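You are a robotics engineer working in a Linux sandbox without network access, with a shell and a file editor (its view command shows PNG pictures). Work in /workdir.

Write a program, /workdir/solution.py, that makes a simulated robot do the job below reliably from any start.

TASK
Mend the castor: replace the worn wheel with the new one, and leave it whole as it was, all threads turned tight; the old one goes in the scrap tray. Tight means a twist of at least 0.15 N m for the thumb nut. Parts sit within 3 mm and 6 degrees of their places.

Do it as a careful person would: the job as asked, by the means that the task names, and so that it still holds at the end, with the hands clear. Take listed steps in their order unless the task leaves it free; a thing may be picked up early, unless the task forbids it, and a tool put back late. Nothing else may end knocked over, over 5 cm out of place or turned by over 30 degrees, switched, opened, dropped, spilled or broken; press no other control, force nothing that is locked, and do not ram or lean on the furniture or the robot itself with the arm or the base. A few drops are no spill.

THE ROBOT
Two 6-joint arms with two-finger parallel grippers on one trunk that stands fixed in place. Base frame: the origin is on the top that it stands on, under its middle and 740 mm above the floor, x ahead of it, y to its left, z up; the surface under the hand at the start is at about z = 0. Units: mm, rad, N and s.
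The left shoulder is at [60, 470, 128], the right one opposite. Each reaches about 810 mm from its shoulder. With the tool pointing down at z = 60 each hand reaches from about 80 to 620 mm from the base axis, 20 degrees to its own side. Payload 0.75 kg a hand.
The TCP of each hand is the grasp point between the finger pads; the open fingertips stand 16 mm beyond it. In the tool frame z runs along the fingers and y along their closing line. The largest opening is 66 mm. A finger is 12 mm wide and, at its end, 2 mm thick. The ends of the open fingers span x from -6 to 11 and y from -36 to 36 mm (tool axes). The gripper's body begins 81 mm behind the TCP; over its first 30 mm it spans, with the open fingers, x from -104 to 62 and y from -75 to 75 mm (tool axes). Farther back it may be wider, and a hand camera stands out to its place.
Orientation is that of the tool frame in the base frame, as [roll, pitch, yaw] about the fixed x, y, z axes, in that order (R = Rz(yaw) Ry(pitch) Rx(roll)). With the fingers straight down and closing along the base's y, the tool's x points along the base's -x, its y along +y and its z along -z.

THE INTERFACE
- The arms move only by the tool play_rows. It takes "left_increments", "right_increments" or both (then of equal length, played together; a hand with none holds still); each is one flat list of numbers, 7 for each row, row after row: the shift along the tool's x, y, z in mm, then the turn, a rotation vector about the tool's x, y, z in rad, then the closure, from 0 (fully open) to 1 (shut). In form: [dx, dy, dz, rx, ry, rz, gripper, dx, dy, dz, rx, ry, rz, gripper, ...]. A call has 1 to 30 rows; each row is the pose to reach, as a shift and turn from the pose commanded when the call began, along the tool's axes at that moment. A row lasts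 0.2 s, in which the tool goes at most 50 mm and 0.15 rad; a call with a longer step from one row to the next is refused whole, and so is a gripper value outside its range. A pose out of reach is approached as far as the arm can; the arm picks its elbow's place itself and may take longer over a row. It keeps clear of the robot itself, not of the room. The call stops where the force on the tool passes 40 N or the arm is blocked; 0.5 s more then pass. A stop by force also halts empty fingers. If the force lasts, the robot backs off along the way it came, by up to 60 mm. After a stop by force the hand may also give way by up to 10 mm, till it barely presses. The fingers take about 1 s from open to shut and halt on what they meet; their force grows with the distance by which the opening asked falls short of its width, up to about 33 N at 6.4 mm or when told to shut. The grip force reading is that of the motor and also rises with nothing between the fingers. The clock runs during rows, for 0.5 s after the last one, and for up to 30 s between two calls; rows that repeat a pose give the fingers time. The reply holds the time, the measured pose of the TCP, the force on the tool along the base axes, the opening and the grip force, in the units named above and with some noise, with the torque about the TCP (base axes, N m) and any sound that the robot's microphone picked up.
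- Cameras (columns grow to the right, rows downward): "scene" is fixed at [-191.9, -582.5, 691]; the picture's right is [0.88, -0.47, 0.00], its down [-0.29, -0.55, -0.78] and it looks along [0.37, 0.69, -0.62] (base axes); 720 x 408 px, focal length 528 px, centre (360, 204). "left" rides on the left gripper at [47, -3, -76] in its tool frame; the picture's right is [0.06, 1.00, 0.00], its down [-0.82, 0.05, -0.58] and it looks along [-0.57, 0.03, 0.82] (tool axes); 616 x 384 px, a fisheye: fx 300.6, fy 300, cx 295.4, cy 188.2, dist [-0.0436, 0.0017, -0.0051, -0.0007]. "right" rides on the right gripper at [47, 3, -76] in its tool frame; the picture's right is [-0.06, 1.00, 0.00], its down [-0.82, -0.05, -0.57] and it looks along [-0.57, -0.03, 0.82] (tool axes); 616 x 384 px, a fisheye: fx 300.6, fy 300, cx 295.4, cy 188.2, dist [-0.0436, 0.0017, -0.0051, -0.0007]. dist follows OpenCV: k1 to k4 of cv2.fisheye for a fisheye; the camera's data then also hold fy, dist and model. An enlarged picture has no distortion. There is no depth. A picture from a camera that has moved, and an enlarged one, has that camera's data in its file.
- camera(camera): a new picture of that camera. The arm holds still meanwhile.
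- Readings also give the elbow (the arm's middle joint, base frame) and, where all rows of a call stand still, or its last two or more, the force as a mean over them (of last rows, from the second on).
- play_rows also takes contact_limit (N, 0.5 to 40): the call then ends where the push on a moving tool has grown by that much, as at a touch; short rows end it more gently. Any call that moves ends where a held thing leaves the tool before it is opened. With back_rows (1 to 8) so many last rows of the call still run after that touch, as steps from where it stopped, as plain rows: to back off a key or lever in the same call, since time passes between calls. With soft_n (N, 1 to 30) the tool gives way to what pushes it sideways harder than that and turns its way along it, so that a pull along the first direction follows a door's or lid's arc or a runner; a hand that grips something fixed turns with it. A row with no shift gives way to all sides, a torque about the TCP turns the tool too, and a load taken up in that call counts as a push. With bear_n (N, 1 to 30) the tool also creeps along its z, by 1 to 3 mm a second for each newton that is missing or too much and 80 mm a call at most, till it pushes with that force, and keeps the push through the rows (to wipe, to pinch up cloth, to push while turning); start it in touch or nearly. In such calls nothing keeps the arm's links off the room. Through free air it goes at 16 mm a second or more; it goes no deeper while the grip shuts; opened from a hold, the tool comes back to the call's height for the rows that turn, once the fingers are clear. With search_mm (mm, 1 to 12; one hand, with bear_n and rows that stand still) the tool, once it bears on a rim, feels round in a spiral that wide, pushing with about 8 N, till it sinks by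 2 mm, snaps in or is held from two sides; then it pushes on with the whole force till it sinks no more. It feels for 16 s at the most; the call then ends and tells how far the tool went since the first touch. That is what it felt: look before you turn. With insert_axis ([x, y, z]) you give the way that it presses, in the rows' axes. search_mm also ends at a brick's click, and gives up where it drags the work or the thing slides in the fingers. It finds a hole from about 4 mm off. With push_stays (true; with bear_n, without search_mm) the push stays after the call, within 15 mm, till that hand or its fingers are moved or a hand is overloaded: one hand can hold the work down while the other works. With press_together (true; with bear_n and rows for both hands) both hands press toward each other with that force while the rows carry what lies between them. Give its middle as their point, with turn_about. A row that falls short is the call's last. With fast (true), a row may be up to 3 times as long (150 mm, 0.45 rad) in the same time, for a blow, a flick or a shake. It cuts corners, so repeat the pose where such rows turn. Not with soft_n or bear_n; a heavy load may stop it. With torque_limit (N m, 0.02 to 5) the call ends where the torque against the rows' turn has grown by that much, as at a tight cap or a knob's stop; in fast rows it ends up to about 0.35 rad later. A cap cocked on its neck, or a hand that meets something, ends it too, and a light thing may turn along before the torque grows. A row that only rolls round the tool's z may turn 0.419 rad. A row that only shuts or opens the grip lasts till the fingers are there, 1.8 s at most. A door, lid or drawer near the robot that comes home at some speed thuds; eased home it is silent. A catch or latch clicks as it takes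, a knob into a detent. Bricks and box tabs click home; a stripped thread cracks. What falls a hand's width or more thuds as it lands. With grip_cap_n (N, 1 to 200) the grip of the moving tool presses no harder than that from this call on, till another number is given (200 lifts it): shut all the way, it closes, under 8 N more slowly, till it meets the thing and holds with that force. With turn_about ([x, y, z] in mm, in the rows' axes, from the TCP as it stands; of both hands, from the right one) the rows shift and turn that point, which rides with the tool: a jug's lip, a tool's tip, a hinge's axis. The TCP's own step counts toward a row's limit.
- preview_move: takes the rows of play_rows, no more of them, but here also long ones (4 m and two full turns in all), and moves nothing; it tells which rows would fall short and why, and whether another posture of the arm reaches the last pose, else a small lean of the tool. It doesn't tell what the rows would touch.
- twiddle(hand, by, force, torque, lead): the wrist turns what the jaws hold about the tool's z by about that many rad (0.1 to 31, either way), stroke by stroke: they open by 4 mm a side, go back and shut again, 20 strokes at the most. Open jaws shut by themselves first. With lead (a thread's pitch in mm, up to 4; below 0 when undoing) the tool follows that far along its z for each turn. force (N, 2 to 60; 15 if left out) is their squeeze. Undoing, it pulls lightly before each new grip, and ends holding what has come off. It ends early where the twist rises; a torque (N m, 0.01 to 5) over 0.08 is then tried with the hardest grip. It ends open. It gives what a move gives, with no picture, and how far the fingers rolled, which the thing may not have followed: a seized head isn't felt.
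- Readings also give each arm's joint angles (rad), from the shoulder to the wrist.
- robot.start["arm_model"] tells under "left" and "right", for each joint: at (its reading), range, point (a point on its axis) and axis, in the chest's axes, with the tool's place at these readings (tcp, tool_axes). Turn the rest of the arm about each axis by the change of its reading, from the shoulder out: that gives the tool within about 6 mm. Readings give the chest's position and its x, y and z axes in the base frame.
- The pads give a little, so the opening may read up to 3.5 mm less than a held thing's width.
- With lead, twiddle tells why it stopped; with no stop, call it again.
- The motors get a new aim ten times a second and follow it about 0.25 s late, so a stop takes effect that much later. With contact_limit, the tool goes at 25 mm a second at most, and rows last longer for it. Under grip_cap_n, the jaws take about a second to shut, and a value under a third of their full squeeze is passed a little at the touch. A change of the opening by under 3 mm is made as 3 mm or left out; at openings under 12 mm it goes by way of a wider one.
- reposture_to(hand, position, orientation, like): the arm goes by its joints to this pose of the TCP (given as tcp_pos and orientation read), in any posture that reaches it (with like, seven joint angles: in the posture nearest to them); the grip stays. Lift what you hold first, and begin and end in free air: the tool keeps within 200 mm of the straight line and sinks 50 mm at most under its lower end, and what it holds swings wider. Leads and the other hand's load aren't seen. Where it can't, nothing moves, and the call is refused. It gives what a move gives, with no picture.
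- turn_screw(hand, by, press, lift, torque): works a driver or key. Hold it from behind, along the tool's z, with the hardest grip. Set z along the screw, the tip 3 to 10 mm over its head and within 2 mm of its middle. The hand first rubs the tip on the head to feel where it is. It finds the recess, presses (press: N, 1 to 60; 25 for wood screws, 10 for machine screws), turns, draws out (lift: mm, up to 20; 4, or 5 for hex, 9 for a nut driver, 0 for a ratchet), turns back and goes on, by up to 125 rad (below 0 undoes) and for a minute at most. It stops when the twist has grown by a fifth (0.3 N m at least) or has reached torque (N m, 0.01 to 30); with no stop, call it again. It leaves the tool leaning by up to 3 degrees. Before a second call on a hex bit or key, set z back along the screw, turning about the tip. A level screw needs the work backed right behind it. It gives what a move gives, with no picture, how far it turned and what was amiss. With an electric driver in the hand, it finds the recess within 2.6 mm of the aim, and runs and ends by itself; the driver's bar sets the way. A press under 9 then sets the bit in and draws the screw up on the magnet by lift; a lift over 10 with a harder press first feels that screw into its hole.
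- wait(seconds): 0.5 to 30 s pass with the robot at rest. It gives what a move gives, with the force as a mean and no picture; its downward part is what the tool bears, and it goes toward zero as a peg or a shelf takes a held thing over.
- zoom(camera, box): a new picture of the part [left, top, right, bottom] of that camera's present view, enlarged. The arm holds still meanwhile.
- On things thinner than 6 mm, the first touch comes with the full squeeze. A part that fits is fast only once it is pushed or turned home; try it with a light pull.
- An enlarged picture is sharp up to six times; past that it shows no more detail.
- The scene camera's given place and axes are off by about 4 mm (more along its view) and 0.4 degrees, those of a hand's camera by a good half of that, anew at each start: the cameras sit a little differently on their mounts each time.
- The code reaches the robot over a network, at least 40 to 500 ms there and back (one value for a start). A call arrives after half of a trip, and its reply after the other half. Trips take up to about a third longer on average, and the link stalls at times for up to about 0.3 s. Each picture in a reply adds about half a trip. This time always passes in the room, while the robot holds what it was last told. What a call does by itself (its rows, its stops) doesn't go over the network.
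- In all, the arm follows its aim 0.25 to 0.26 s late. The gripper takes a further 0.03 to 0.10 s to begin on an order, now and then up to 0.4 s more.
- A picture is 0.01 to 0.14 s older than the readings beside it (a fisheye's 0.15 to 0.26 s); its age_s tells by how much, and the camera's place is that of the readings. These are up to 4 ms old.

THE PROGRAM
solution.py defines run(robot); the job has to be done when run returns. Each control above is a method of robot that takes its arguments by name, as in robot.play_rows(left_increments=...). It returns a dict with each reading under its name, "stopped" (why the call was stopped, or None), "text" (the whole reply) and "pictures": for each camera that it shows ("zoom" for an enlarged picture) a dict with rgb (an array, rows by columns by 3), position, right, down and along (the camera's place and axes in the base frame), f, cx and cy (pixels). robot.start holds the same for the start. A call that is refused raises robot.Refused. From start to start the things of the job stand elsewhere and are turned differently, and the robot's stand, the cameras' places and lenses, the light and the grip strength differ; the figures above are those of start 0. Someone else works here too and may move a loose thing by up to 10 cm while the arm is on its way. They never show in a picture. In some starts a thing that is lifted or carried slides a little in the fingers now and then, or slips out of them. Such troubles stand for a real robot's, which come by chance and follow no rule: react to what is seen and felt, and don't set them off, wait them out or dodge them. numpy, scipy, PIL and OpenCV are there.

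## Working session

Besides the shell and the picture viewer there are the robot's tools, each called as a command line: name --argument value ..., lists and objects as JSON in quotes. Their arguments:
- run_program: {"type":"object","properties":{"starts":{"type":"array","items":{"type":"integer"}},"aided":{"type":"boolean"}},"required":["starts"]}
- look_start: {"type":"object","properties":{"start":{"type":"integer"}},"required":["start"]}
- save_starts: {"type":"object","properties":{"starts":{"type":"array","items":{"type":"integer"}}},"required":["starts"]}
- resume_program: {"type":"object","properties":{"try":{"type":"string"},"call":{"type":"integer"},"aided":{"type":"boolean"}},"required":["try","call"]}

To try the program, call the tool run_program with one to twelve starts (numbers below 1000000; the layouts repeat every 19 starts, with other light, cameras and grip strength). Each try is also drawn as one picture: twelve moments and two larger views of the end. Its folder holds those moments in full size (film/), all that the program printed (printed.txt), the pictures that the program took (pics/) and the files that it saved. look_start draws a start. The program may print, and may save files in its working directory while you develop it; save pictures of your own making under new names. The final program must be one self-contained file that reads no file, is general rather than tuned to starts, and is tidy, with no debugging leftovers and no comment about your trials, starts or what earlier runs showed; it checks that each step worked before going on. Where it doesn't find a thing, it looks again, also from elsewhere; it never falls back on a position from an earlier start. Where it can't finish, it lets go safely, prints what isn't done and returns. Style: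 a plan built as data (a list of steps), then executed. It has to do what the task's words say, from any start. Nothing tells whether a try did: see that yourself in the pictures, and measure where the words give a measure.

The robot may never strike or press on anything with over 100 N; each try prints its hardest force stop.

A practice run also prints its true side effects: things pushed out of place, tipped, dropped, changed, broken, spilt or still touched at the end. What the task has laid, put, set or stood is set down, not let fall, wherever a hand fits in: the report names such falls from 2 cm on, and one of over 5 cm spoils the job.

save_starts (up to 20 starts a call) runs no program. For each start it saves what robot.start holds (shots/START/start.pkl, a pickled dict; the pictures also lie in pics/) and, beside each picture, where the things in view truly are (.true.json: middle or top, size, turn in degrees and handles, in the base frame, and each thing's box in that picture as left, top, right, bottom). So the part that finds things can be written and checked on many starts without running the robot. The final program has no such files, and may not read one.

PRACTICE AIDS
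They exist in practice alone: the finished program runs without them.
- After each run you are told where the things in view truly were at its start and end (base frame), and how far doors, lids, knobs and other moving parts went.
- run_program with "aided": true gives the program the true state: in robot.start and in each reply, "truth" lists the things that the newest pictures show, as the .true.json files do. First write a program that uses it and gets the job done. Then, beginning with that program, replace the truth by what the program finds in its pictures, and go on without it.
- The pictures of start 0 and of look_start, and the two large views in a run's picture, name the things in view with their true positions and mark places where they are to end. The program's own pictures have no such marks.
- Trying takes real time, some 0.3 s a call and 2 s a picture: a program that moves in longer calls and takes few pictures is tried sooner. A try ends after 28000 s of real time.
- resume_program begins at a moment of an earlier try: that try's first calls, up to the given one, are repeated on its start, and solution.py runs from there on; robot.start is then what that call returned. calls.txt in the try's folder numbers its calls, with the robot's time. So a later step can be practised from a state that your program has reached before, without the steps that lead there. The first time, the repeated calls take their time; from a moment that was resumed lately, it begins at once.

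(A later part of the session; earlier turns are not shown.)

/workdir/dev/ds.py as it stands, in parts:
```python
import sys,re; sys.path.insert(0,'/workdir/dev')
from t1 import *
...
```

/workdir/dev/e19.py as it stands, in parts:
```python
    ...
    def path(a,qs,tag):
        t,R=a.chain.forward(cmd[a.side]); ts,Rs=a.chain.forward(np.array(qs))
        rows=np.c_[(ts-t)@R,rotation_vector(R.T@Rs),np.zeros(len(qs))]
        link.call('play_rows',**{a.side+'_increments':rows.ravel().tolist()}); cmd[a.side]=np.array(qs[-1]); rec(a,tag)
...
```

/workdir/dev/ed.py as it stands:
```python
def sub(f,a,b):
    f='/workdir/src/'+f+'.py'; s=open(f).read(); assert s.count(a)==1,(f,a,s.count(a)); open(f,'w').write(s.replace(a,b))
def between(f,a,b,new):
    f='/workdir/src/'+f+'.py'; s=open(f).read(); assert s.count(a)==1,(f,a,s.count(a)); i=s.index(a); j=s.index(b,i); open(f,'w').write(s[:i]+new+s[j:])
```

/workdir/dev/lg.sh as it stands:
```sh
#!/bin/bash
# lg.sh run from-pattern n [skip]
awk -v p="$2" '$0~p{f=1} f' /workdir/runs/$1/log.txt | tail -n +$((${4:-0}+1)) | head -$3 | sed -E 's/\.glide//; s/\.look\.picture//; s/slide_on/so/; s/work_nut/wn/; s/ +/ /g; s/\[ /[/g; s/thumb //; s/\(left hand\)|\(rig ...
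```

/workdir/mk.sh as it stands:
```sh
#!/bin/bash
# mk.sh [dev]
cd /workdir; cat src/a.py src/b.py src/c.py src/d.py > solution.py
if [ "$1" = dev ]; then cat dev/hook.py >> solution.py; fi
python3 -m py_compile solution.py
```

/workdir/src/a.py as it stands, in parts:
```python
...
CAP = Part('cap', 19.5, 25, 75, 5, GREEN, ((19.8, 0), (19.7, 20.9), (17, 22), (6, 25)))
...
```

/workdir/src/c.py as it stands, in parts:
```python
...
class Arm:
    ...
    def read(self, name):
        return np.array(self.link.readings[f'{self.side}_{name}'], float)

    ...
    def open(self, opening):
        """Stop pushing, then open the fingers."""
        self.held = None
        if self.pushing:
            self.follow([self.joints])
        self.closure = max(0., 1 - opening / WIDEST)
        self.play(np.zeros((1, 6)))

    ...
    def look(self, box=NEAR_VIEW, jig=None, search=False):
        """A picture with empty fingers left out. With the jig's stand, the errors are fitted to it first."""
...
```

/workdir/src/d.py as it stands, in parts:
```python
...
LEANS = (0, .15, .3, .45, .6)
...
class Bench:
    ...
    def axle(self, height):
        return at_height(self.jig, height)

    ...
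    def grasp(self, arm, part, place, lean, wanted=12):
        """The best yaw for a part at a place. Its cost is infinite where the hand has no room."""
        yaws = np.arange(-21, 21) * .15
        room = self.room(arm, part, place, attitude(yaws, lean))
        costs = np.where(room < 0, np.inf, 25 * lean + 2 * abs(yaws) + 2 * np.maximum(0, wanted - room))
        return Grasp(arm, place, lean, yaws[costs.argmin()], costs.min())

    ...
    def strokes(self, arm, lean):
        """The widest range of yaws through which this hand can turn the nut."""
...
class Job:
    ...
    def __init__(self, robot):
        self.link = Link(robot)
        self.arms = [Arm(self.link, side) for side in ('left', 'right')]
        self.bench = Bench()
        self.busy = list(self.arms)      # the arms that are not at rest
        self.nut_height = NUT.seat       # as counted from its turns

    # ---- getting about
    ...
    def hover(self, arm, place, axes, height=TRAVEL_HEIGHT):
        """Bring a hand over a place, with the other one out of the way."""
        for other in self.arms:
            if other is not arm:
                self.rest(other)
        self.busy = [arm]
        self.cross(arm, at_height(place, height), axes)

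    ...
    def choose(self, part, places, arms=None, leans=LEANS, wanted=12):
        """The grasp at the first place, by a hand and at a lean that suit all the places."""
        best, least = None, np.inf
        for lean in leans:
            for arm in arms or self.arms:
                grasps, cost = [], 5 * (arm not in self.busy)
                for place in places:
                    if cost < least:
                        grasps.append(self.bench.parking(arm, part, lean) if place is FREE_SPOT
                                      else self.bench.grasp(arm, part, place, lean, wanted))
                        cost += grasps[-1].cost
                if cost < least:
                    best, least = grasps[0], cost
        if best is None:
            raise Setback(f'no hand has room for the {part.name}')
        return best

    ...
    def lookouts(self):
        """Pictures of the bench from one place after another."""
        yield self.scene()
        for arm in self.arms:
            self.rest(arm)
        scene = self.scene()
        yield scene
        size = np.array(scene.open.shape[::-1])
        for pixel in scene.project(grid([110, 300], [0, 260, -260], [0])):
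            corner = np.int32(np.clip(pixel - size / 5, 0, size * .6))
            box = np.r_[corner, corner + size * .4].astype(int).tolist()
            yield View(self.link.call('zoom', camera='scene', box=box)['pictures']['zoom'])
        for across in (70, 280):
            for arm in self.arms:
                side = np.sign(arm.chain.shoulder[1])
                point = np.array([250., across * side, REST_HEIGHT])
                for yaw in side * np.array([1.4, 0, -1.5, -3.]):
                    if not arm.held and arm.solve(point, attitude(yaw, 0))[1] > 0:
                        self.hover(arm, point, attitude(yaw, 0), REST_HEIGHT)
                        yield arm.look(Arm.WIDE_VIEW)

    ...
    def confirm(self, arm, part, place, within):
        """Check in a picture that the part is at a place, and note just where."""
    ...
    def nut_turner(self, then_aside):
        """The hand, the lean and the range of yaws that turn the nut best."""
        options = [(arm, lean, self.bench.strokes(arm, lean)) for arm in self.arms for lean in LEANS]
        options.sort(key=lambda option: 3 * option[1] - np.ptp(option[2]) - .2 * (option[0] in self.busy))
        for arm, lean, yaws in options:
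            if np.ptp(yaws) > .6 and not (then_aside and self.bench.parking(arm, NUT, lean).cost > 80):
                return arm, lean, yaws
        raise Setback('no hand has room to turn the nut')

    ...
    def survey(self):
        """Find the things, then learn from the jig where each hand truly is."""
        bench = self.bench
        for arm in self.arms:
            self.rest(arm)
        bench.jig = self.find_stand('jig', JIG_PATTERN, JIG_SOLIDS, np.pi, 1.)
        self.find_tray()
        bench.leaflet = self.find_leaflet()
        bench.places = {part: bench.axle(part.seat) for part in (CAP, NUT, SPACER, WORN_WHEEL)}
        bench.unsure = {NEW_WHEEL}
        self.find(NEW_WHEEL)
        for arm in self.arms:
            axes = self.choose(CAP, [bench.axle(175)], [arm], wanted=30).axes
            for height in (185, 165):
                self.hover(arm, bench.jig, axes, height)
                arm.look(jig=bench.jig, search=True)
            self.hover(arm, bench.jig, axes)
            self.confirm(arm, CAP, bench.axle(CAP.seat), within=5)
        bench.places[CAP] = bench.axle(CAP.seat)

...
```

resume_program --try "027_start15" --call 287 --aided true

```text
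start 15: the program ran to its end; ended at 596 s after 21 calls; force stops 0; side effects: castor nut is still touched; picture: runs/030_start15/film.png
truly, at the start (base frame, mm): new wheel middle [364.0, 126.0, 11.0], turned 132.0 degrees; hub cap middle [240.0, -20.0, 87.0], turned -90.0 degrees; worn wheel middle [240.0, -20.0, 63.0], turned -90.0 degrees; scrap tray top [240.0, -260.0, 4.0], turned -90.0 degrees; scrap tray middle [240.0, -260.0, 20.0], turned -90.0 degrees; leaflet middle [551.0, -58.0, 133.0], turned -94.0 degrees
truly, at the end (base frame, mm): new wheel middle [241.0, -20.0, 63.0], turned 131.0 degrees; spacer middle [240.0, -20.0, 78.0], turned -90.0 degrees; thumb nut middle [240.0, -20.0, 88.0], turned -114.0 degrees; hub cap middle [240.0, 104.0, 13.0], turned -90.0 degrees; worn wheel middle [240.0, -260.0, 15.0], turned -90.0 degrees; scrap tray top [240.0, -260.0, 4.0], turned -90.0 degrees; scrap tray middle [240.0, -260.0, 20.0], turned -90.0 degrees; leaflet middle [551.0, -58.0, 133.0], turned -94.0 degrees
0 roll 2.697 T 0.02 23.8 [] []
0 roll 2.698 T 0.04 39.8 [] []
0 roll 2.698 T -0.01 39.8 [] []
0 roll 2.698 T 0.02 23.8 [] []
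0 roll 2.698 T -0.02 23.8 [] []
-0.04 roll 2.707 T -0.21 23.8 [] []
-0.04 roll 2.738 T -0.34 23.6 [] []
-0.04 roll 2.782 T -0.32 23.6 [] []
-0.04 roll 2.812 T -0.31 23.6 [] []
-0.04 roll 2.855 T -0.33 23.6 [] []
-0.04 roll 2.899 T -0.29 23.6 [] []
-0.04 roll 2.951 T -0.22 23.6 [] []
-0.04 roll 2.991 T -0.23 23.6 [] []
-0.04 roll 3.026 T -0.21 23.6 [] []
-0.04 roll 3.040 T -0.17 23.6 [] []
-0.04 roll 3.042 T -0.20 23.8 [] []
-0.04 roll 3.042 T -0.14 23.8 [] []
-0.04 roll 3.042 T -0.20 23.8 [] []
-0.04 roll 3.042 T -0.16 23.8 [] []
-0.04 roll 3.042 T -0.17 23.8 [] []
-0.04 roll 3.042 T -0.15 23.8 [] []
```

```bash
cd /workdir && cat > /tmp/e4.py <<'EOF'
import sys; sys.path.insert(0,'/workdir/dev')
from ed import *
between('d',"        for arm in self.arms:\n            axes = self.choose(CAP, [bench.axle(175)]","        bench.places[CAP] = bench.axle(CAP.seat)",'''        self.working = [arm for arm in self.arms
                        if any(bench.grasp(arm, CAP, bench.axle(175), lean).cost < np.inf for lean in LEANS)]
        for arm in self.working:
            axes = self.choose(CAP, [bench.axle(175)], [arm], wanted=30).axes
            for height in (185, 165):
                self.hover(arm, bench.jig, axes, height)
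                arm.look(jig=bench.jig, search=True)
            self.hover(arm, bench.jig, axes)
            self.confirm(arm, CAP, bench.axle(CAP.seat), within=5)
''')
sub('d',"""        self.busy = list(self.arms)      # the arms that are not at rest
""","""        self.busy = list(self.arms)      # the arms that are not at rest
        self.working = []                # the arms that reach the castor
""")
sub('d',"for arm in arms or self.arms:","for arm in arms or self.working:")
sub('d',"self.bench.strokes(arm, lean)) for arm in self.arms for","self.bench.strokes(arm, lean)) for arm in self.working for")
EOF
python3 /tmp/e4.py; cat >> dev/hook.py <<'EOF'
import builtins as _b
def print(*a,**k):
    if 'file' in k or not str(a[0]).startswith('Done'): _b.print(*a,**k)
EOF
./mk.sh dev
```

```text
(no output)
```

run_program --starts '[14,16,17,18,19,21,24,27,20,23,26,29]' --aided true

```text
start 14: the program ran to its end; ended at 621 s after 349 calls; force stops 0; side effects: none; picture: runs/031_start14/film.png
truly, at the start (base frame, mm): new wheel middle [278.0, -69.0, 11.0], turned -64.0 degrees; hub cap middle [240.0, 30.0, 87.0], turned -90.0 degrees; worn wheel middle [240.0, 30.0, 63.0], turned -90.0 degrees; scrap tray top [240.0, -210.0, 4.0], turned -90.0 degrees; scrap tray middle [240.0, -210.0, 20.0], turned -90.0 degrees; leaflet middle [527.0, -64.0, 133.0], turned -99.0 degrees
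truly, at the end (base frame, mm): new wheel middle [240.0, 30.0, 63.0], turned -107.0 degrees; hub cap middle [240.0, 30.0, 89.0], turned -91.0 degrees; worn wheel middle [239.0, -213.0, 15.0], turned -90.0 degrees; scrap tray top [240.0, -210.0, 4.0], turned -90.0 degrees; scrap tray middle [240.0, -210.0, 20.0], turned -90.0 degrees
calls 349 robot time 620.9 real 365

start 16: the program ran to its end; ended at 1040 s after 478 calls; force stops 0; side effects: none; picture: runs/031_start16/film.png
truly, at the start (base frame, mm): new wheel middle [229.0, 224.0, 11.0], turned 57.0 degrees; hub cap middle [140.0, 30.0, 87.0], turned -90.0 degrees; worn wheel middle [140.0, 30.0, 63.0], turned -90.0 degrees; scrap tray top [140.0, -210.0, 4.0], turned -90.0 degrees; leaflet middle [448.0, -3.0, 133.0], turned -93.0 degrees; scrap tray middle [140.0, -210.0, 20.0], turned -90.0 degrees
truly, at the end (base frame, mm): new wheel middle [140.0, 30.0, 63.0], turned 56.0 degrees; hub cap middle [140.0, 30.0, 87.0], turned -91.0 degrees; worn wheel middle [140.0, -207.0, 15.0], turned -73.0 degrees; scrap tray top [140.0, -210.0, 4.0], turned -90.0 degrees; scrap tray middle [140.0, -210.0, 20.0], turned -90.0 degrees
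calls 478 robot time 1039.5 real 559

start 17: the program ran to its end; ended at 591 s after 354 calls; force stops 0; side effects: none; picture: runs/031_start17/film.png
truly, at the start (base frame, mm): new wheel middle [194.0, 10.0, 11.0], turned 54.0 degrees; hub cap middle [290.0, -70.0, 87.0], turned -90.0 degrees; worn wheel middle [290.0, -70.0, 63.0], turned -90.0 degrees; scrap tray top [290.0, -310.0, 4.0], turned -90.0 degrees; scrap tray middle [290.0, -310.0, 20.0], turned -90.0 degrees; leaflet middle [568.0, -113.0, 133.0], turned -77.0 degrees
truly, at the end (base frame, mm): new wheel middle [290.0, -70.0, 63.0], turned 62.0 degrees; hub cap middle [290.0, -70.0, 87.0], turned -78.0 degrees; worn wheel middle [302.0, -307.0, 15.0], turned -90.0 degrees; scrap tray top [290.0, -310.0, 4.0], turned -90.0 degrees; scrap tray middle [290.0, -310.0, 20.0], turned -90.0 degrees
calls 354 robot time 591.4 real 355

start 18: the program ran to its end; ended at 601 s after 322 calls; force stops 0; side effects: none; picture: runs/031_start18/film.png
truly, at the start (base frame, mm): new wheel middle [293.0, 73.0, 11.0], turned -154.0 degrees; hub cap middle [240.0, -70.0, 87.0], turned -90.0 degrees; worn wheel middle [240.0, -70.0, 63.0], turned -90.0 degrees; scrap tray top [240.0, -310.0, 4.0], turned -90.0 degrees; scrap tray middle [240.0, -310.0, 20.0], turned -90.0 degrees; leaflet middle [516.0, -105.0, 133.0], turned -79.0 degrees
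truly, at the end (base frame, mm): new wheel middle [240.0, -70.0, 63.0], turned -9.0 degrees; hub cap middle [240.0, -70.0, 87.0], turned -79.0 degrees; worn wheel middle [248.0, -309.0, 15.0], turned -90.0 degrees; scrap tray top [240.0, -310.0, 4.0], turned -90.0 degrees; scrap tray middle [240.0, -310.0, 20.0], turned -90.0 degrees
Setback (fit the spacer): the spacer is not in view
calls 322 robot time 601.0 real 359

start 19: the program ran to its end; ended at 617 s after 357 calls; force stops 0; side effects: none; picture: runs/031_start19/film.png
truly, at the start (base frame, mm): new wheel middle [163.0, 166.0, 11.0], turned 142.0 degrees; hub cap middle [190.0, 30.0, 87.0], turned -90.0 degrees; worn wheel middle [190.0, 30.0, 63.0], turned -90.0 degrees; scrap tray top [190.0, -210.0, 4.0], turned -90.0 degrees; leaflet middle [426.0, 137.0, 133.0], turned -84.0 degrees; scrap tray middle [190.0, -210.0, 20.0], turned -90.0 degrees
truly, at the end (base frame, mm): new wheel middle [190.0, 29.0, 63.0], turned 142.0 degrees; hub cap middle [190.0, 30.0, 87.0], turned -4.0 degrees; worn wheel middle [189.0, -210.0, 15.0], turned -90.0 degrees; scrap tray top [190.0, -210.0, 4.0], turned -90.0 degrees; scrap tray middle [190.0, -210.0, 20.0], turned -90.0 degrees; leaflet middle [426.0, 137.0, 133.0], turned -84.0 degrees
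calls 357 robot time 616.7 real 368

start 21: the program ran to its end; ended at 574 s after 322 calls; force stops 0; side effects: none; picture: runs/031_start21/film.png
truly, at the start (base frame, mm): new wheel middle [146.0, 274.0, 11.0], turned 126.0 degrees; hub cap middle [240.0, 80.0, 87.0], turned -90.0 degrees; worn wheel middle [240.0, 80.0, 63.0], turned -90.0 degrees; scrap tray top [240.0, -160.0, 4.0], turned -90.0 degrees; scrap tray middle [240.0, -160.0, 20.0], turned -90.0 degrees; leaflet middle [488.0, 124.0, 133.0], turned -90.0 degrees
truly, at the end (base frame, mm): new wheel middle [240.0, 80.0, 63.0], turned 127.0 degrees; hub cap middle [240.0, 80.0, 87.0], turned -91.0 degrees; worn wheel middle [241.0, -160.0, 15.0], turned 47.0 degrees; scrap tray top [240.0, -160.0, 4.0], turned -90.0 degrees; scrap tray middle [240.0, -160.0, 20.0], turned -90.0 degrees; leaflet middle [488.0, 124.0, 133.0], turned -90.0 degrees
calls 322 robot time 574.2 real 339

start 24: the program ran to its end; ended at 1141 s after 535 calls; force stops 0; side effects: none; picture: runs/031_start24/film.png
truly, at the start (base frame, mm): new wheel middle [177.0, 293.0, 11.0], turned -165.0 degrees; hub cap middle [90.0, 80.0, 87.0], turned -90.0 degrees; worn wheel middle [90.0, 80.0, 63.0], turned -90.0 degrees; scrap tray top [90.0, -160.0, 4.0], turned -90.0 degrees
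truly, at the end (base frame, mm): new wheel middle [90.0, 80.0, 63.0], turned -162.0 degrees; hub cap middle [90.0, 80.0, 87.0], turned -89.0 degrees; worn wheel middle [94.0, -160.0, 15.0], turned -82.0 degrees; scrap tray top [90.0, -160.0, 4.0], turned -90.0 degrees; scrap tray middle [90.0, -160.0, 20.0], turned -90.0 degrees; leaflet middle [375.0, -41.0, 133.0], turned -81.0 degrees
Setback (put the thumb nut on the axle): the thumb nut is not where it was expected
calls 535 robot time 1140.5 real 589

start 27: the program ran to its end; ended at 609 s after 311 calls; force stops 0; side effects: none; picture: runs/031_start27/film.png
truly, at the start (base frame, mm): new wheel middle [256.0, 67.0, 11.0], turned 143.0 degrees; hub cap middle [290.0, -120.0, 87.0], turned -90.0 degrees; worn wheel middle [290.0, -120.0, 63.0], turned -90.0 degrees; scrap tray top [290.0, -360.0, 4.0], turned -90.0 degrees; scrap tray middle [290.0, -360.0, 20.0], turned -90.0 degrees
truly, at the end (base frame, mm): new wheel middle [290.0, -119.0, 63.0], turned -131.0 degrees; hub cap middle [290.0, -120.0, 87.0], turned -72.0 degrees; worn wheel middle [296.0, -360.0, 15.0], turned -86.0 degrees; scrap tray top [290.0, -360.0, 4.0], turned -90.0 degrees; scrap tray middle [290.0, -360.0, 20.0], turned -90.0 degrees
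calls 311 robot time 609.3 real 358

start 20: the program ran to its end; ended at 845 s after 390 calls; force stops 0; side effects: none; picture: runs/031_start20/film.png
truly, at the start (base frame, mm): new wheel middle [190.0, 199.0, 11.0], turned 28.0 degrees; hub cap middle [140.0, 30.0, 87.0], turned -90.0 degrees; worn wheel middle [140.0, 30.0, 63.0], turned -90.0 degrees; scrap tray top [140.0, -210.0, 4.0], turned -90.0 degrees; leaflet middle [404.0, -36.0, 133.0], turned -93.0 degrees; scrap tray middle [140.0, -210.0, 20.0], turned -90.0 degrees
truly, at the end (base frame, mm): new wheel middle [140.0, 30.0, 63.0], turned 28.0 degrees; hub cap middle [140.0, 30.0, 87.0], turned -90.0 degrees; worn wheel middle [142.0, -209.0, 15.0], turned -89.0 degrees; scrap tray top [140.0, -210.0, 4.0], turned -90.0 degrees; scrap tray middle [140.0, -210.0, 20.0], turned -90.0 degrees
calls 390 robot time 844.7 real 464

start 23: the program ran to its end; ended at 636 s after 373 calls; force stops 0; side effects: none; picture: runs/031_start23/film.png
truly, at the start (base frame, mm): new wheel middle [122.0, -6.0, 11.0], turned -5.0 degrees; hub cap middle [240.0, -20.0, 87.0], turned -90.0 degrees; worn wheel middle [240.0, -20.0, 63.0], turned -90.0 degrees; scrap tray top [240.0, -260.0, 4.0], turned -90.0 degrees; scrap tray middle [240.0, -260.0, 20.0], turned -90.0 degrees; leaflet middle [468.0, 103.0, 133.0], turned -86.0 degrees
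truly, at the end (base frame, mm): new wheel middle [240.0, -20.0, 63.0], turned 22.0 degrees; hub cap middle [240.0, -20.0, 87.0], turned -90.0 degrees; worn wheel middle [245.0, -259.0, 15.0], turned -90.0 degrees; scrap tray top [240.0, -260.0, 4.0], turned -90.0 degrees; scrap tray middle [240.0, -260.0, 20.0], turned -90.0 degrees; leaflet middle [468.0, 103.0, 133.0], turned -86.0 degrees
Setback (fit the new wheel): the new wheel is not in view
calls 373 robot time 636.4 real 372

start 26: the program ran to its end; ended at 939 s after 429 calls; force stops 0; side effects: none; picture: runs/031_start26/film.png
truly, at the start (base frame, mm): new wheel middle [31.0, 116.0, 11.0], turned -52.0 degrees; hub cap middle [140.0, 30.0, 87.0], turned -90.0 degrees; worn wheel middle [140.0, 30.0, 63.0], turned -90.0 degrees; scrap tray top [140.0, -210.0, 4.0], turned -90.0 degrees; leaflet middle [383.0, 57.0, 133.0], turned -83.0 degrees; scrap tray middle [140.0, -210.0, 20.0], turned -90.0 degrees
truly, at the end (base frame, mm): new wheel middle [140.0, 29.0, 63.0], turned -78.0 degrees; hub cap middle [140.0, 30.0, 87.0], turned -89.0 degrees; worn wheel middle [139.0, -212.0, 15.0], turned -89.0 degrees; scrap tray top [140.0, -210.0, 4.0], turned -90.0 degrees; scrap tray middle [140.0, -210.0, 20.0], turned -90.0 degrees; leaflet middle [383.0, 57.0, 133.0], turned -83.0 degrees
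calls 429 robot time 938.6 real 493

start 29: the program ran to its end; ended at 690 s after 332 calls; force stops 0; side effects: none; picture: runs/031_start29/film.png
truly, at the start (base frame, mm): new wheel middle [196.0, 232.0, 11.0], turned -168.0 degrees; hub cap middle [240.0, -20.0, 87.0], turned -90.0 degrees; worn wheel middle [240.0, -20.0, 63.0], turned -90.0 degrees; scrap tray top [240.0, -260.0, 4.0], turned -90.0 degrees; scrap tray middle [240.0, -260.0, 20.0], turned -90.0 degrees; leaflet middle [561.0, -37.0, 133.0], turned -92.0 degrees
truly, at the end (base frame, mm): new wheel middle [240.0, -21.0, 63.0], turned -168.0 degrees; hub cap middle [240.0, -20.0, 87.0], turned -107.0 degrees; worn wheel middle [241.0, -257.0, 15.0], turned -90.0 degrees; scrap tray top [240.0, -260.0, 4.0], turned -90.0 degrees; scrap tray middle [240.0, -260.0, 20.0], turned -90.0 degrees
calls 332 robot time 690.0 real 382
```

```bash
cd /workdir && cat > dev/audit.py <<'EOF'
import sys,re,glob,numpy as np
from collections import Counter
for d in sorted(sum((glob.glob(f'/workdir/runs/{p}*') for p in sys.argv[1:]),[])):
    L=open(d+'/log.txt').read().split('\n'); step=''; rel=[]; T=0; F=0; snd=Counter(); sup=[]; last=None; fits=[]; nutz=None; feel=0; stops=[]; capz=None
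    for l in L:
        if l.startswith('====='): step=l
        m=re.search(r'true\[(-?\d+) (-?\d+) (-?\d+) t(\d+)',l)
        if m and 'load' in l: last=tuple(map(int,m.groups()))
        if 'let_go.open' in l and last: rel.append('%d%s'%(last[2],'/t%d'%last[3] if last[3]>2 else '')); last=None
        m=re.search(r'F\[ *(-?\d+) +(-?\d+) +(-?\d+)\] T(-?[\d.]+)',l)
        if m:
            F=max(F,np.linalg.norm(list(map(int,m.groups()[:3]))))
            if re.search(r'nip_up n\d',l): T=float(m.group(4))
        for s in re.findall(r'heard: ([a-z ,]+)',l): snd[s.strip()]+=1
        m=re.search(r'align .* sup ([\d.]+)',l)
        if m: sup.append(float(m.group(1)))
        m=re.search(r'fit (.*?) from .* sup ([\d.]+) \[\(\((-?\d+)\), \((-?\d+)\), (\d+), (\d+)',l)
        if m and m.group(1)=='thumb nut': nutz=m.group(5)
        if m and m.group(1)=='cap': capz=m.groups()[2:]
        feel+='feel_in' in l
        if 'STOP' in l and 'feel_in' not in l and 'twist' not in l: stops.append(l.split()[0]+':'+l.split()[3].split('.')[0])
    print(d.split('/')[-1],'rel',' '.join(rel),'| T%.2f'%T,'nut',nutz,'cap',','.join(capz or []),'Fmax %d'%F,dict(snd),'align>=%.2f'%min(sup or [0]),'feel',feel,stops or '')
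EOF
python3 dev/audit.py 027 031
```

```text
027_start11 rel 0 0 0 4 52 74 90 76 | T0.45 nut 82 cap 0,0,75,0 Fmax 20 {'pop': 1, 'snap': 1} align>=0.00 feel 1 ['128:put_aside', '147:set_down']
027_start12 rel 0 0 0 4 52 74 90 74/t5 | T0.51 nut 82 cap 0,0,75,0 Fmax 21 {'pop': 1, 'snap': 1} align>=0.00 feel 2 ['145:set_down']
027_start13 rel 0 0 0 4 52 74 90 76 | T0.50 nut 82 cap 0,0,75,0 Fmax 28 {'pop': 1, 'snap': 1} align>=0.00 feel 2 ['35:put_aside', '138:set_down']
027_start14 rel  | T0.00 nut None cap 0,0,75,0 Fmax 11 {} align>=0.00 feel 0 
027_start15 rel 0 0 0 4 52 74 90 76 | T0.44 nut 82 cap 0,0,75,0 Fmax 19 {'pop': 1, 'snap': 1} align>=0.00 feel 2 ['94:put_aside', '134:set_down']
027_start3 rel 0 0 0 4 50/t3 74 90 76 | T0.36 nut 82 cap 0,0,75,0 Fmax 19 {'pop': 1, 'snap': 1} align>=0.00 feel 2 ['92:put_aside', '131:set_down']
027_start6 rel 0 0 0 4 52 74 90 76 | T0.35 nut 82 cap 0,0,76,0 Fmax 21 {'pop': 1, 'snap': 1} align>=0.00 feel 3 ['139:put_aside', '160:put_aside', '184:set_down']
027_start9 rel 2 0 0 4 53 75 90 76 | T0.37 nut 82 cap 0,0,75,0 Fmax 18 {'pop': 1, 'snap': 1} align>=0.00 feel 1 ['141:put_aside', '184:set_down']
031_start14 rel 0 0 0 4 53 74 90 75 | T0.33 nut 82 cap 0,0,76,0 Fmax 20 {'pop': 1, 'snap': 1} align>=0.42 feel 1 ['128:put_aside', '147:set_down']
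031_start16 rel 0 0 0 4 53 74 90 75/t3 | T0.53 nut 82 cap 0,0,75,0 Fmax 21 {'pop': 1, 'snap': 1} align>=0.43 feel 2 
031_start17 rel 0 0 0 4 52 74 90 76 | T0.44 nut 82 cap 0,0,75,0 Fmax 25 {'pop': 1, 'snap': 1} align>=0.42 feel 3 ['101:put_aside', '137:set_down']
031_start18 rel 0 0 0 4 52 74 90 76 | T0.35 nut 82 cap 0,0,75,0 Fmax 22 {'pop': 1, 'snap': 1} align>=0.44 feel 3 ['91:put_aside', '108:put_aside', '126:set_down']
031_start19 rel 0 0 0 4 52 74/t4 90 76 | T0.34 nut 82 cap 0,0,75,0 Fmax 21 {'pop': 1, 'snap': 1} align>=0.41 feel 4 ['36:put_aside', '104:put_aside', '122:put_aside', '144:set_down']
031_start20 rel 0 0 0 4 52 74 90 76 | T0.36 nut 82 cap 0,0,75,0 Fmax 24 {'pop': 1, 'snap': 1} align>=0.46 feel 1 ['36:put_aside', '134:put_aside', '171:set_down']
031_start21 rel 0 0 0 4 52 74 90 76 | T0.33 nut 82 cap 0,0,75,0 Fmax 25 {'pop': 1, 'snap': 1} align>=0.40 feel 1 ['36:put_aside']
031_start23 rel 0 0 0 4 52 74 90 76 | T0.46 nut 82 cap 0,0,75,0 Fmax 20 {'pop': 1, 'snap': 1} align>=0.47 feel 3 ['105:put_aside', '143:set_down']
031_start24 rel 0 0 0 4 53 74 90 76 | T0.34 nut 82 cap 0,0,75,0 Fmax 24 {'pop': 1, 'snap': 1} align>=0.30 feel 1 
031_start26 rel 0 0 0 4 51/t3 74 90 76 | T0.38 nut 82 cap 0,0,75,0 Fmax 18 {'pop': 1, 'snap': 1} align>=0.32 feel 2 ['163:put_aside', '188:set_down']
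031_start27 rel 0 0 0 4 52 74 90 76 | T0.31 nut 82 cap 0,0,75,0 Fmax 26 {'pop': 1, 'snap': 1} align>=0.50 feel 2 ['34:put_aside', '111:put_aside', '130:set_down']
031_start29 rel 0 0 0 4 52 76 90 76 | T0.33 nut 82 cap 0,0,75,0 Fmax 18 {'pop': 1, 'snap': 1} align>=0.44 feel 2 
```

```bash
cd /workdir && grep -n "!!!!!" runs/022_start1/log.txt | head -3; n=$(grep -n "!!!!!" runs/022_start1/log.txt | head -1 | cut -d: -f1); sed -n "$((n-14)),$((n+1))p" runs/022_start1/log.txt | sed -E 's/ +/ /g; s/\[ /[/g; s/\.glide//; s/slide_on/so/' | cut -c1-170; echo; dev/lg.sh 031_start29 "fit the spacer" 40 18 | grep -v align; cat dev/slides.py | head -30
```

```text
83:!!!!! the left hand was stopped on its way
100:!!!!! the left hand was stopped on its way
123:!!!!! the left hand was stopped on its way
51 99s l work_nut.grip_nut.shut n1 [-0.1 -0.3 96.8] y-0.96 t17.0 F[-1 4 0] T0.00 w23.7 true[0 0 83 t0 y51]
52 104s l work_nut.twist n21 [-0.9 0.1 96.6] y1.51 t16.9 F[1 -6 0] T0.02 w23.7 true[0 0 83 t0 y-167]
53 105s l work_nut.swing_back.open n1 [-0.9 0.1 96.6] y1.50 t17.1 F[1 -5 0] T0.02 w23.7 true[0 0 83 t0 y-168]
54 106s l work_nut.swing_back.open n1 [-1.4 0.1 96.8] y1.50 t17.1 F[0 -4 -1] T-0.04 w40.8 true[0 0 83 t0 y-168]
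55 111s l work_nut.swing_back.twist n21 [-0.2 -0.2 98. ] y-0.96 t17.2 F[-2 9 -2] T0.01 w40.8 true[0 0 83 t0 y-168]
56 113s l work_nut.grip_nut.shut n1 [-0.3 -0.5 98.6] y-0.97 t17.2 F[-2 8 0] T-0.01 w23.4 true[0 0 83 t0 y-164]
57 118s l work_nut.twist n21 [-0.6 0.3 98.6] y1.50 t17.2 F[1 -4 1] T-0.02 w23.4 true[0 0 84 t0 y-24]
58 118s l work_nut.swing_back.open n1 [-0.7 0.3 98.5] y1.50 t17.4 F[1 -6 0] T0.05 w23.4 true[0 0 84 t0 y-24]
59 120s l work_nut.swing_back.open n1 [-0.9 0.3 98.6] y1.50 t17.4 F[1 -4 -1] T-0.04 w40.5 true[0 0 84 t0 y-24]
60 125s l work_nut.swing_back.twist n21 [1.5 -0. 98.5] y-0.96 t16.9 F[-2 7 -1] T0.04 w40.5 true[0 0 84 t0 y-24]
61 126s l work_nut.grip_nut.settle n1 [-0.2 0.7 96.9] y-0.97 t17.4 F[-2 8 -2] T-0.02 w40.5 true[0 0 84 t0 y-24]
62 127s l work_nut.grip_nut.shut n1 [-0.3 -0.1 97.3] y-0.97 t17.2 F[-2 8 0] T0.02 w23.7 true[0 0 84 t0 y-22]
63 132s l work_nut.twist n21 [-0.9 -0.2 97.4] y1.52 t16.9 F[3 -7 0] T-0.01 w23.7 true[0 0 84 t0 y121]
64 135s l glide n7 [-2.4 1. 108.9] y1.52 t16.7 F[-1 -1 0] T0.03 w0.0 STOP 7 (left hand): the held thing left the tool; the commanded pose is now the 
!!!!! the left hand was stopped on its way
65 136s l open n1 [-2.4 1. 108.8] y1.52 t16.7 F[0 -1 1] T0.04 w15.9

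 fit spacer from [0.2 1. 129.3] to [-0.3 1. 128.9] tilt -0.4 sup 0.86 [((0), (1), 129, 0)]
190 410s r so.centre.settle n8 [1.3 0.3 111.1] y-0.00 t0.3 F[-1 0 3] T0.01 w29.9 load[0.5 0.3 105.4] true[1 0 106 t0 y-90]
191 zoom so.centre
 fit spacer from [0.7 0.2 105.8] to [0.7 0.2 105.6] tilt -0.0 sup 0.92 [((1), (0), 106, 0)]
192 413s r so.centre.settle n5 [0.9 -0.3 105.2] y-0.00 t0.2 F[0 0 2] T0.02 w29.9 load[0.3 -0.3 99.4] true[1 0 100 t0 y-90]
193 415s r so.lower n7 [0.4 0.6 96.7] y-0.00 t0.2 F[1 0 2] T0.02 w29.9 load[-0.2 0.6 90.9] true[1 0 91 t0 y-90]
194 418s r so.lower n7 [0.4 0.6 87.7] y-0.00 t0.3 F[0 -1 2] T0.01 w29.9 load[-0.3 0.5 81.9] true[0 0 82 t0 y-90]
195 420s r so.lower n7 [0.1 0.9 82.6] y-0.00 t0.1 F[1 1 12] T-0.01 w29.9 load[-0.6 1. 76.9] true[0 1 77 t0 y-90]
196 429s r so.lower.feel_in n5 [-0.3 -0.4 81.7] y0.00 t1.0 F[-2 -6 -2] T-0.01 w29.9 load[-1. -0.3 75.9] true[0 -1 76 t1 y-90] STOP 5 : it sank and bears again, or is held from
197 zoom so
 fit spacer from [-0.6 -0.5 75.5] to [-0.7 -0.5 75.8] tilt -0.1 sup 0.91 [((0), (-1), 76, 1)]
198 431s r let_go.open n2 [0. -0.6 81.4] y0.00 t0.9 F[-2 -5 -1] T-0.02 w29.9
199 432s r let_go.open n1 [0. -0.6 81.4] y0.00 t0.9 F[-2 -4 0] T0.04 w45.7
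200 435s r let_go.lift n8 [0.3 -1.7 129.9] y0.00 t0.2 F[1 1 -4] T0.00 w45.7
201 zoom let_go.confirm
 fit spacer from [0. 0. 74.] to [-0.5 -0.4 74.4] tilt -0.0 sup 0.96 [((0), (0), 74, 0)]
===== put the nut on the axle real 267 s
202 441s r fetch.hover.rest.cross n21 [-5.8 -356.5 300.2] y0.00 t0.9 F[2 2 2] T0.02 w45.7
203 445s l fetch.hover.cross n19 [98.1 124.3 126.9] y-0.00 t1.4 F[-4 6 -2] T0.04 w66.1
204 447s l fetch.open n1 [99. 123.3 127. ] y-0.00 t1.1 F[-3 5 -1] T-0.01 w41.0
205 zoom fetch.confirm
 fit nut from [100.1 123.5 0.5] to [100.3 123. 0.7] tilt 0.0 sup 0.93 [((99), (124), 0, 0)]
206 450s l fetch.settle n9 [102.6 122.1 31.9] y0.00 t0.5 F[2 -2 2] T-0.02 w41.0
207 452s l fetch.settle.trim n2 [99.7 123.6 31.6] y0.00 t0.5 F[0 0 2] T-0.01 w41.0
208 zoom fetch.confirm
 fit nut from [100.3 123. 0.7] to [100.3 123.4 1. ] tilt 0.0 sup 0.98 [((99), (124), 0, 0)]
209 454s l fetch.settle n2 [100.4 122.4 24.5] y-0.00 t0.0 F[2 -1 3] T0.02 w41.0
210 456s l fetch.settle n7 [100.3 123.1 10.1] y-0.00 t0.1 F[2 -1 4] T0.03 w41.0
211 457s l fetch.shut n1 [100.6 123.5 9.8] y-0.00 t0.2 F[0 0 6] T0.01 w23.8
212 461s l fetch.take_hold.lift n12 [99.7 125.5 71.9] y-0.00 t0.3 F[0 0 -4] T0.03 w23.8 load[99.3 125.5 63. ] true[98 127 62 t0 y-72]
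213 464s l fetch.take_hold.lift n12 [99.7 125.3 132.3] y-0.00 t0.4 F[0 0 -3] T0.00 w23.8 load[99.4 125.4 123.5] true[99 127 122 t0 y-72]
214 468s l hover.cross n15 [-0.1 -0.5 133.6] y-0.00 t0.3 F[-5 10 -4] T-0.02 w23.8 load[-0.5 -0.4 124.8] true[0 0 122 t3 y-72]
215 zoom so.centre
 fit nut from [-0.4 -0.5 124.7] to [-0. -0.2 122.6] tilt 1.9 sup 0.95 [((0), (0), 122, 3)]
216 471s l so.centre.settle n7 [2. -1. 122.2] y0.00 t0.2 F[4 -12 2] T0.03 w23.8 load[1.9 -0.7 111.3] true[2 -1 110 t3 y-72]
217 473s l so.centre.settle n5 [1.3 -0.6 113.7] y0.00 t0.4 F[4 -12 1] T-0.01 w23.8 load[1.2 -0.4 102.8] true[1 0 102 t3 y-72]
import sys,re,glob,numpy as np
np.set_printoptions(precision=1,suppress=True)
for f in sorted(sum((glob.glob(f'/workdir/runs/{p}*/log.txt') for p in sys.argv[1:]),[])):
    prev=None
    for l in open(f):
        m=re.match(r'(\d+) \S+ (\w) (\S*) n\d+ \[(.*?)\] y(\S+) t(\S+) .* w(\S+) load\[(.*?)\] true\[(\S+) (\S+) (\S+) t(\S+) y(\S+)\]',l)
        if not m:
            if l.startswith(('=====','!!!!!')): 
                prev=None; step=l
                if 'no longer' in l: print(f.split('/')[-2],l.strip())
            continue
        p=np.array(m[4].split(),float); t=np.array([m[9],m[10],m[11]],float); y=float(m[5]); c,s=np.cos(y),np.sin(y)
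        d=t-p; d=np.array([c*d[0]+s*d[1],-s*d[0]+c*d[1],d[2]]); cur=(d,float(m[12]),float(m[13])-np.degrees(y))
        if prev is not None:
            dy=(cur[2]-prev[2]+180)%360-180
            if np.linalg.norm(d-prev[0])>2.6 or abs(cur[1]-prev[1])>3 or abs(dy)>4: print(f.split('/')[-2],m[1],m[3][-22:],step[6:28].strip(),'moved',d-prev[0],'tilt',prev[1],cur[1],'yaw %.0f'%dy,'w',m[7])
        prev=cur
```

```bash
cd /workdir && python3 dev/slides.py 027 031 | cut -c1-130 | grep -v "lower\|feel_in\|set_down" ; dev/lg.sh 022_start1 "^30[0-1] " 14 | cut -c1-160; cat runs/022_start1/printed.txt | tail -12 | cut -c1-150
```

```text
027_start11 125 put_aside.hover.cross take off the spacer re moved [-3.4 -3.7  0.1] tilt 0.0 1.0 yaw -0 w 29.8
027_start11 171 hover.cross fit the new wheel real moved [ 2.6  1.1 -0.7] tilt 1.0 1.0 yaw -1 w 56.2
027_start11 197 hover.cross fit the spacer real 14 moved [ 3.4  2.3 -0.7] tilt 0.0 0.0 yaw 0 w 29.8
027_start12 163 hover.cross fit the new wheel real moved [-2.8  0.9 -0.2] tilt 0.0 1.0 yaw 0 w 56.9
027_start13 135 hover.cross put the worn wheel in moved [-2.2 -1.4 -0.9] tilt 1.0 1.0 yaw 0 w 56.2
027_start15 131 hover.cross put the worn wheel in moved [-2.1  0.1 -2.6] tilt 0.0 1.0 yaw 0 w 57.0
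027_start6 156 put_aside.hover.cross take off the spacer re moved [-0.7 -0.1 -0.5] tilt 0.0 2.0 yaw -17 w 28.6
027_start6 210 hover.cross the new wheel is not i moved [ 2.   1.  -0.1] tilt 0.0 1.0 yaw -4 w 55.7
027_start9 181 hover.cross put the worn wheel in moved [ 2.6  1.3 -0.7] tilt 0.0 1.0 yaw 0 w 56.4
031_start14 38 put_aside.hover.cross take off the cap real moved [ 3.2 -0.2  0. ] tilt 0.0 0.0 yaw 1 w 38.8
031_start14 125 put_aside.hover.cross take off the spacer re moved [ 4.   3.  -0.4] tilt 0.0 1.0 yaw 0 w 29.8
031_start14 196 hover.cross fit the spacer real 21 moved [-4.7 -2.1  0.1] tilt 0.0 0.0 yaw 0 w 29.8
031_start14 222 hover.cross put the thumb nut on t moved [-3.5  3.2  0.3] tilt 0.0 0.0 yaw -0 w 23.7
031_start14 311 hover.cross put the cap on real 32 moved [-4.1  0.5 -0.6] tilt 0.0 0.0 yaw -0 w 38.8
031_start17 98 put_aside.hover.cross lay the thumb nut asid moved [ 4.  -0.4  0.9] tilt 1.0 1.0 yaw 0 w 24.8
031_start17 116 put_aside.hover.cross take off the spacer re moved [-1.3  4.9  0.7] tilt 1.0 0.0 yaw -1 w 29.8
031_start17 134 hover.cross put the worn wheel in moved [ 7.5  0.8 -1.4] tilt 0.0 1.0 yaw -0 w 56.9
031_start17 156 hover.cross fit the new wheel real moved [1.9 2.9 0.5] tilt 1.0 0.0 yaw -0 w 56.9
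031_start17 186 hover.cross fit the spacer real 19 moved [-3.1 -2.8  0. ] tilt 0.0 1.0 yaw -0 w 29.6
031_start17 218 hover.cross put the thumb nut on t moved [-3.   1.9 -0.5] tilt 0.0 1.0 yaw -1 w 24.8
031_start17 326 hover.cross put the cap on real 32 moved [-0.8  2.8 -0.9] tilt 0.0 0.0 yaw -0 w 38.0
031_start18 88 put_aside.hover.cross lay the thumb nut asid moved [2.9 1.6 0. ] tilt 0.0 1.0 yaw 0 w 23.8
031_start18 105 put_aside.hover.cross take off the spacer re moved [ 6.3 -3.4 -0.9] tilt 0.0 1.0 yaw 0 w 29.9
031_start18 123 hover.cross put the worn wheel in moved [ 6.3  1.1 -1.6] tilt 0.0 1.0 yaw 0 w 57.1
031_start18 143 hover.cross fit the new wheel real moved [ -0.5   4.4 -11.3] tilt 0.0 20.0 yaw -0 w 56.8
031_start18 144 hover.cross fit the new wheel real moved [-1.8 -1.8 11.1] tilt 20.0 0.0 yaw 1 w 56.8
031_start19 119 put_aside.hover.cross take off the spacer re moved [ 0.1  2.3 -1.4] tilt 0.0 1.0 yaw -21 w 28.8
031_start19 141 hover.cross put the worn wheel in moved [-1.1 -1.3 -2.7] tilt 0.0 2.0 yaw 1 w 57.1
031_start21 133 hover.cross put the worn wheel in moved [-1.6 -0.5 -6.3] tilt 0.0 11.0 yaw 1 w 56.3
031_start21 134 hover.cross put the worn wheel in moved [4.  0.8 7.2] tilt 11.0 2.0 yaw -0 w 56.3
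031_start24 227 put_aside.hover.cross take off the spacer re moved [ 0.6 -0.2  0. ] tilt 0.0 2.0 yaw 23 w 29.4
031_start24 268 hover.cross fit the new wheel real moved [-2.1  0.5 -1.8] tilt 0.0 1.0 yaw 3 w 56.7
031_start24 331 hover.cross the thumb nut is not w moved [ 1.2  1.6 -0.1] tilt 1.0 1.0 yaw 5 w 24.0
031_start26 185 hover.cross put the worn wheel in moved [ 0.9 -0.7 -2.8] tilt 0.0 2.0 yaw -0 w 57.0
031_start27 108 put_aside.hover.cross take off the spacer re moved [ 2.4 -2.8 -1.2] tilt 0.0 1.0 yaw 0 w 29.9
031_start27 127 hover.cross put the worn wheel in moved [ 5.2  0.5 -1.3] tilt 0.0 2.0 yaw 0 w 56.9
031_start27 150 hover.cross fit the new wheel real moved [-0.3  2.9 -1.3] tilt 0.0 1.0 yaw 0 w 55.9
031_start29 32 put_aside.hover.cross take off the cap real moved [-1.  -0.1  0. ] tilt 0.0 0.0 yaw -13 w 37.6
300 635s l so n6 [3.7 -0.1 94.6] y0.00 t8.3 F[3 0 17] T-0.03 w28.5 load[1.5 -0.2 86. ] true[1 0 80 t30 y-75]
!!!!! the spacer does not go on the axle
301 638s l lift n9 [-5.1 0.9 129. ] y-0.01 t8.9 F[0 0 -4] T-0.03 w28.5 load[-7.5 1. 120.5] true[-8 1 110 t30 y-75]
302 640s l hover.cross n5 [-0.3 0.7 135.5] y-0.00 t8.6 F[2 -7 0] T0.02 w28.5 load[-2.6 0.8 127. ] true[-3 1 117 t30 y-75]
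303 zoom so
 align [0.1 -0.1 -0.5]
 fit spacer from [-2.6 0.6 126.5] to [-2.8 0.2 126.6] tilt 0.6 sup 0.28 [((-3), (1), 117, 30)]
 fit spacer from [-2.6 0.6 126.5] to [-2.2 0.7 121.5] tilt 0.1 sup 0.31 [((-3), (1), 117, 30)]
304 642s l so.settle n6 [2. -0.2 117.4] y-0.00 t8.4 F[0 -2 2] T-0.02 w28.5 load[-0.5 -0.7 108.9] true[-1 0 99 t30 y-75]
305 643s l so.settle n1 [2.8 0.3 110.4] y-0.00 t8.7 F[-1 2 0] T-0.01 w0.0 load[0.2 -0.1 101.9] true[19 -10 74 t0 y-38] STOP 1 : the held thing left the tool; th
!!!!! the spacer is no longer in the fingers
306 644s l open n1 [2.8 0.3 110.4] y-0.00 t8.7 F[0 1 -1] T0.03 w15.9
307 646s l lift n5 [2.3 1.8 128.7] y-0.00 t8.9 F[0 -1 -3] T-0.01 w15.9
308 zoom find.near_and_far
Done: lay the thumb nut aside
Done: take off the spacer
Done: put the worn wheel in the scrap tray
Done: fit the new wheel
Setback (fit the spacer): the spacer does not go on the axle
Setback (fit the spacer): the spacer does not go on the axle
Setback (fit the spacer): the spacer is no longer in the fingers
Setback (fit the spacer): the spacer is nowhere to be seen
Setback (fit the spacer): the spacer is nowhere to be seen
Setback (fit the spacer): the spacer is nowhere to be seen
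Not done: fit the spacer; put the thumb nut on the axle; turn the thumb nut tight; put the cap on; press the cap home; take the hands clear
calls 455 robot time 950.4 real 395
```

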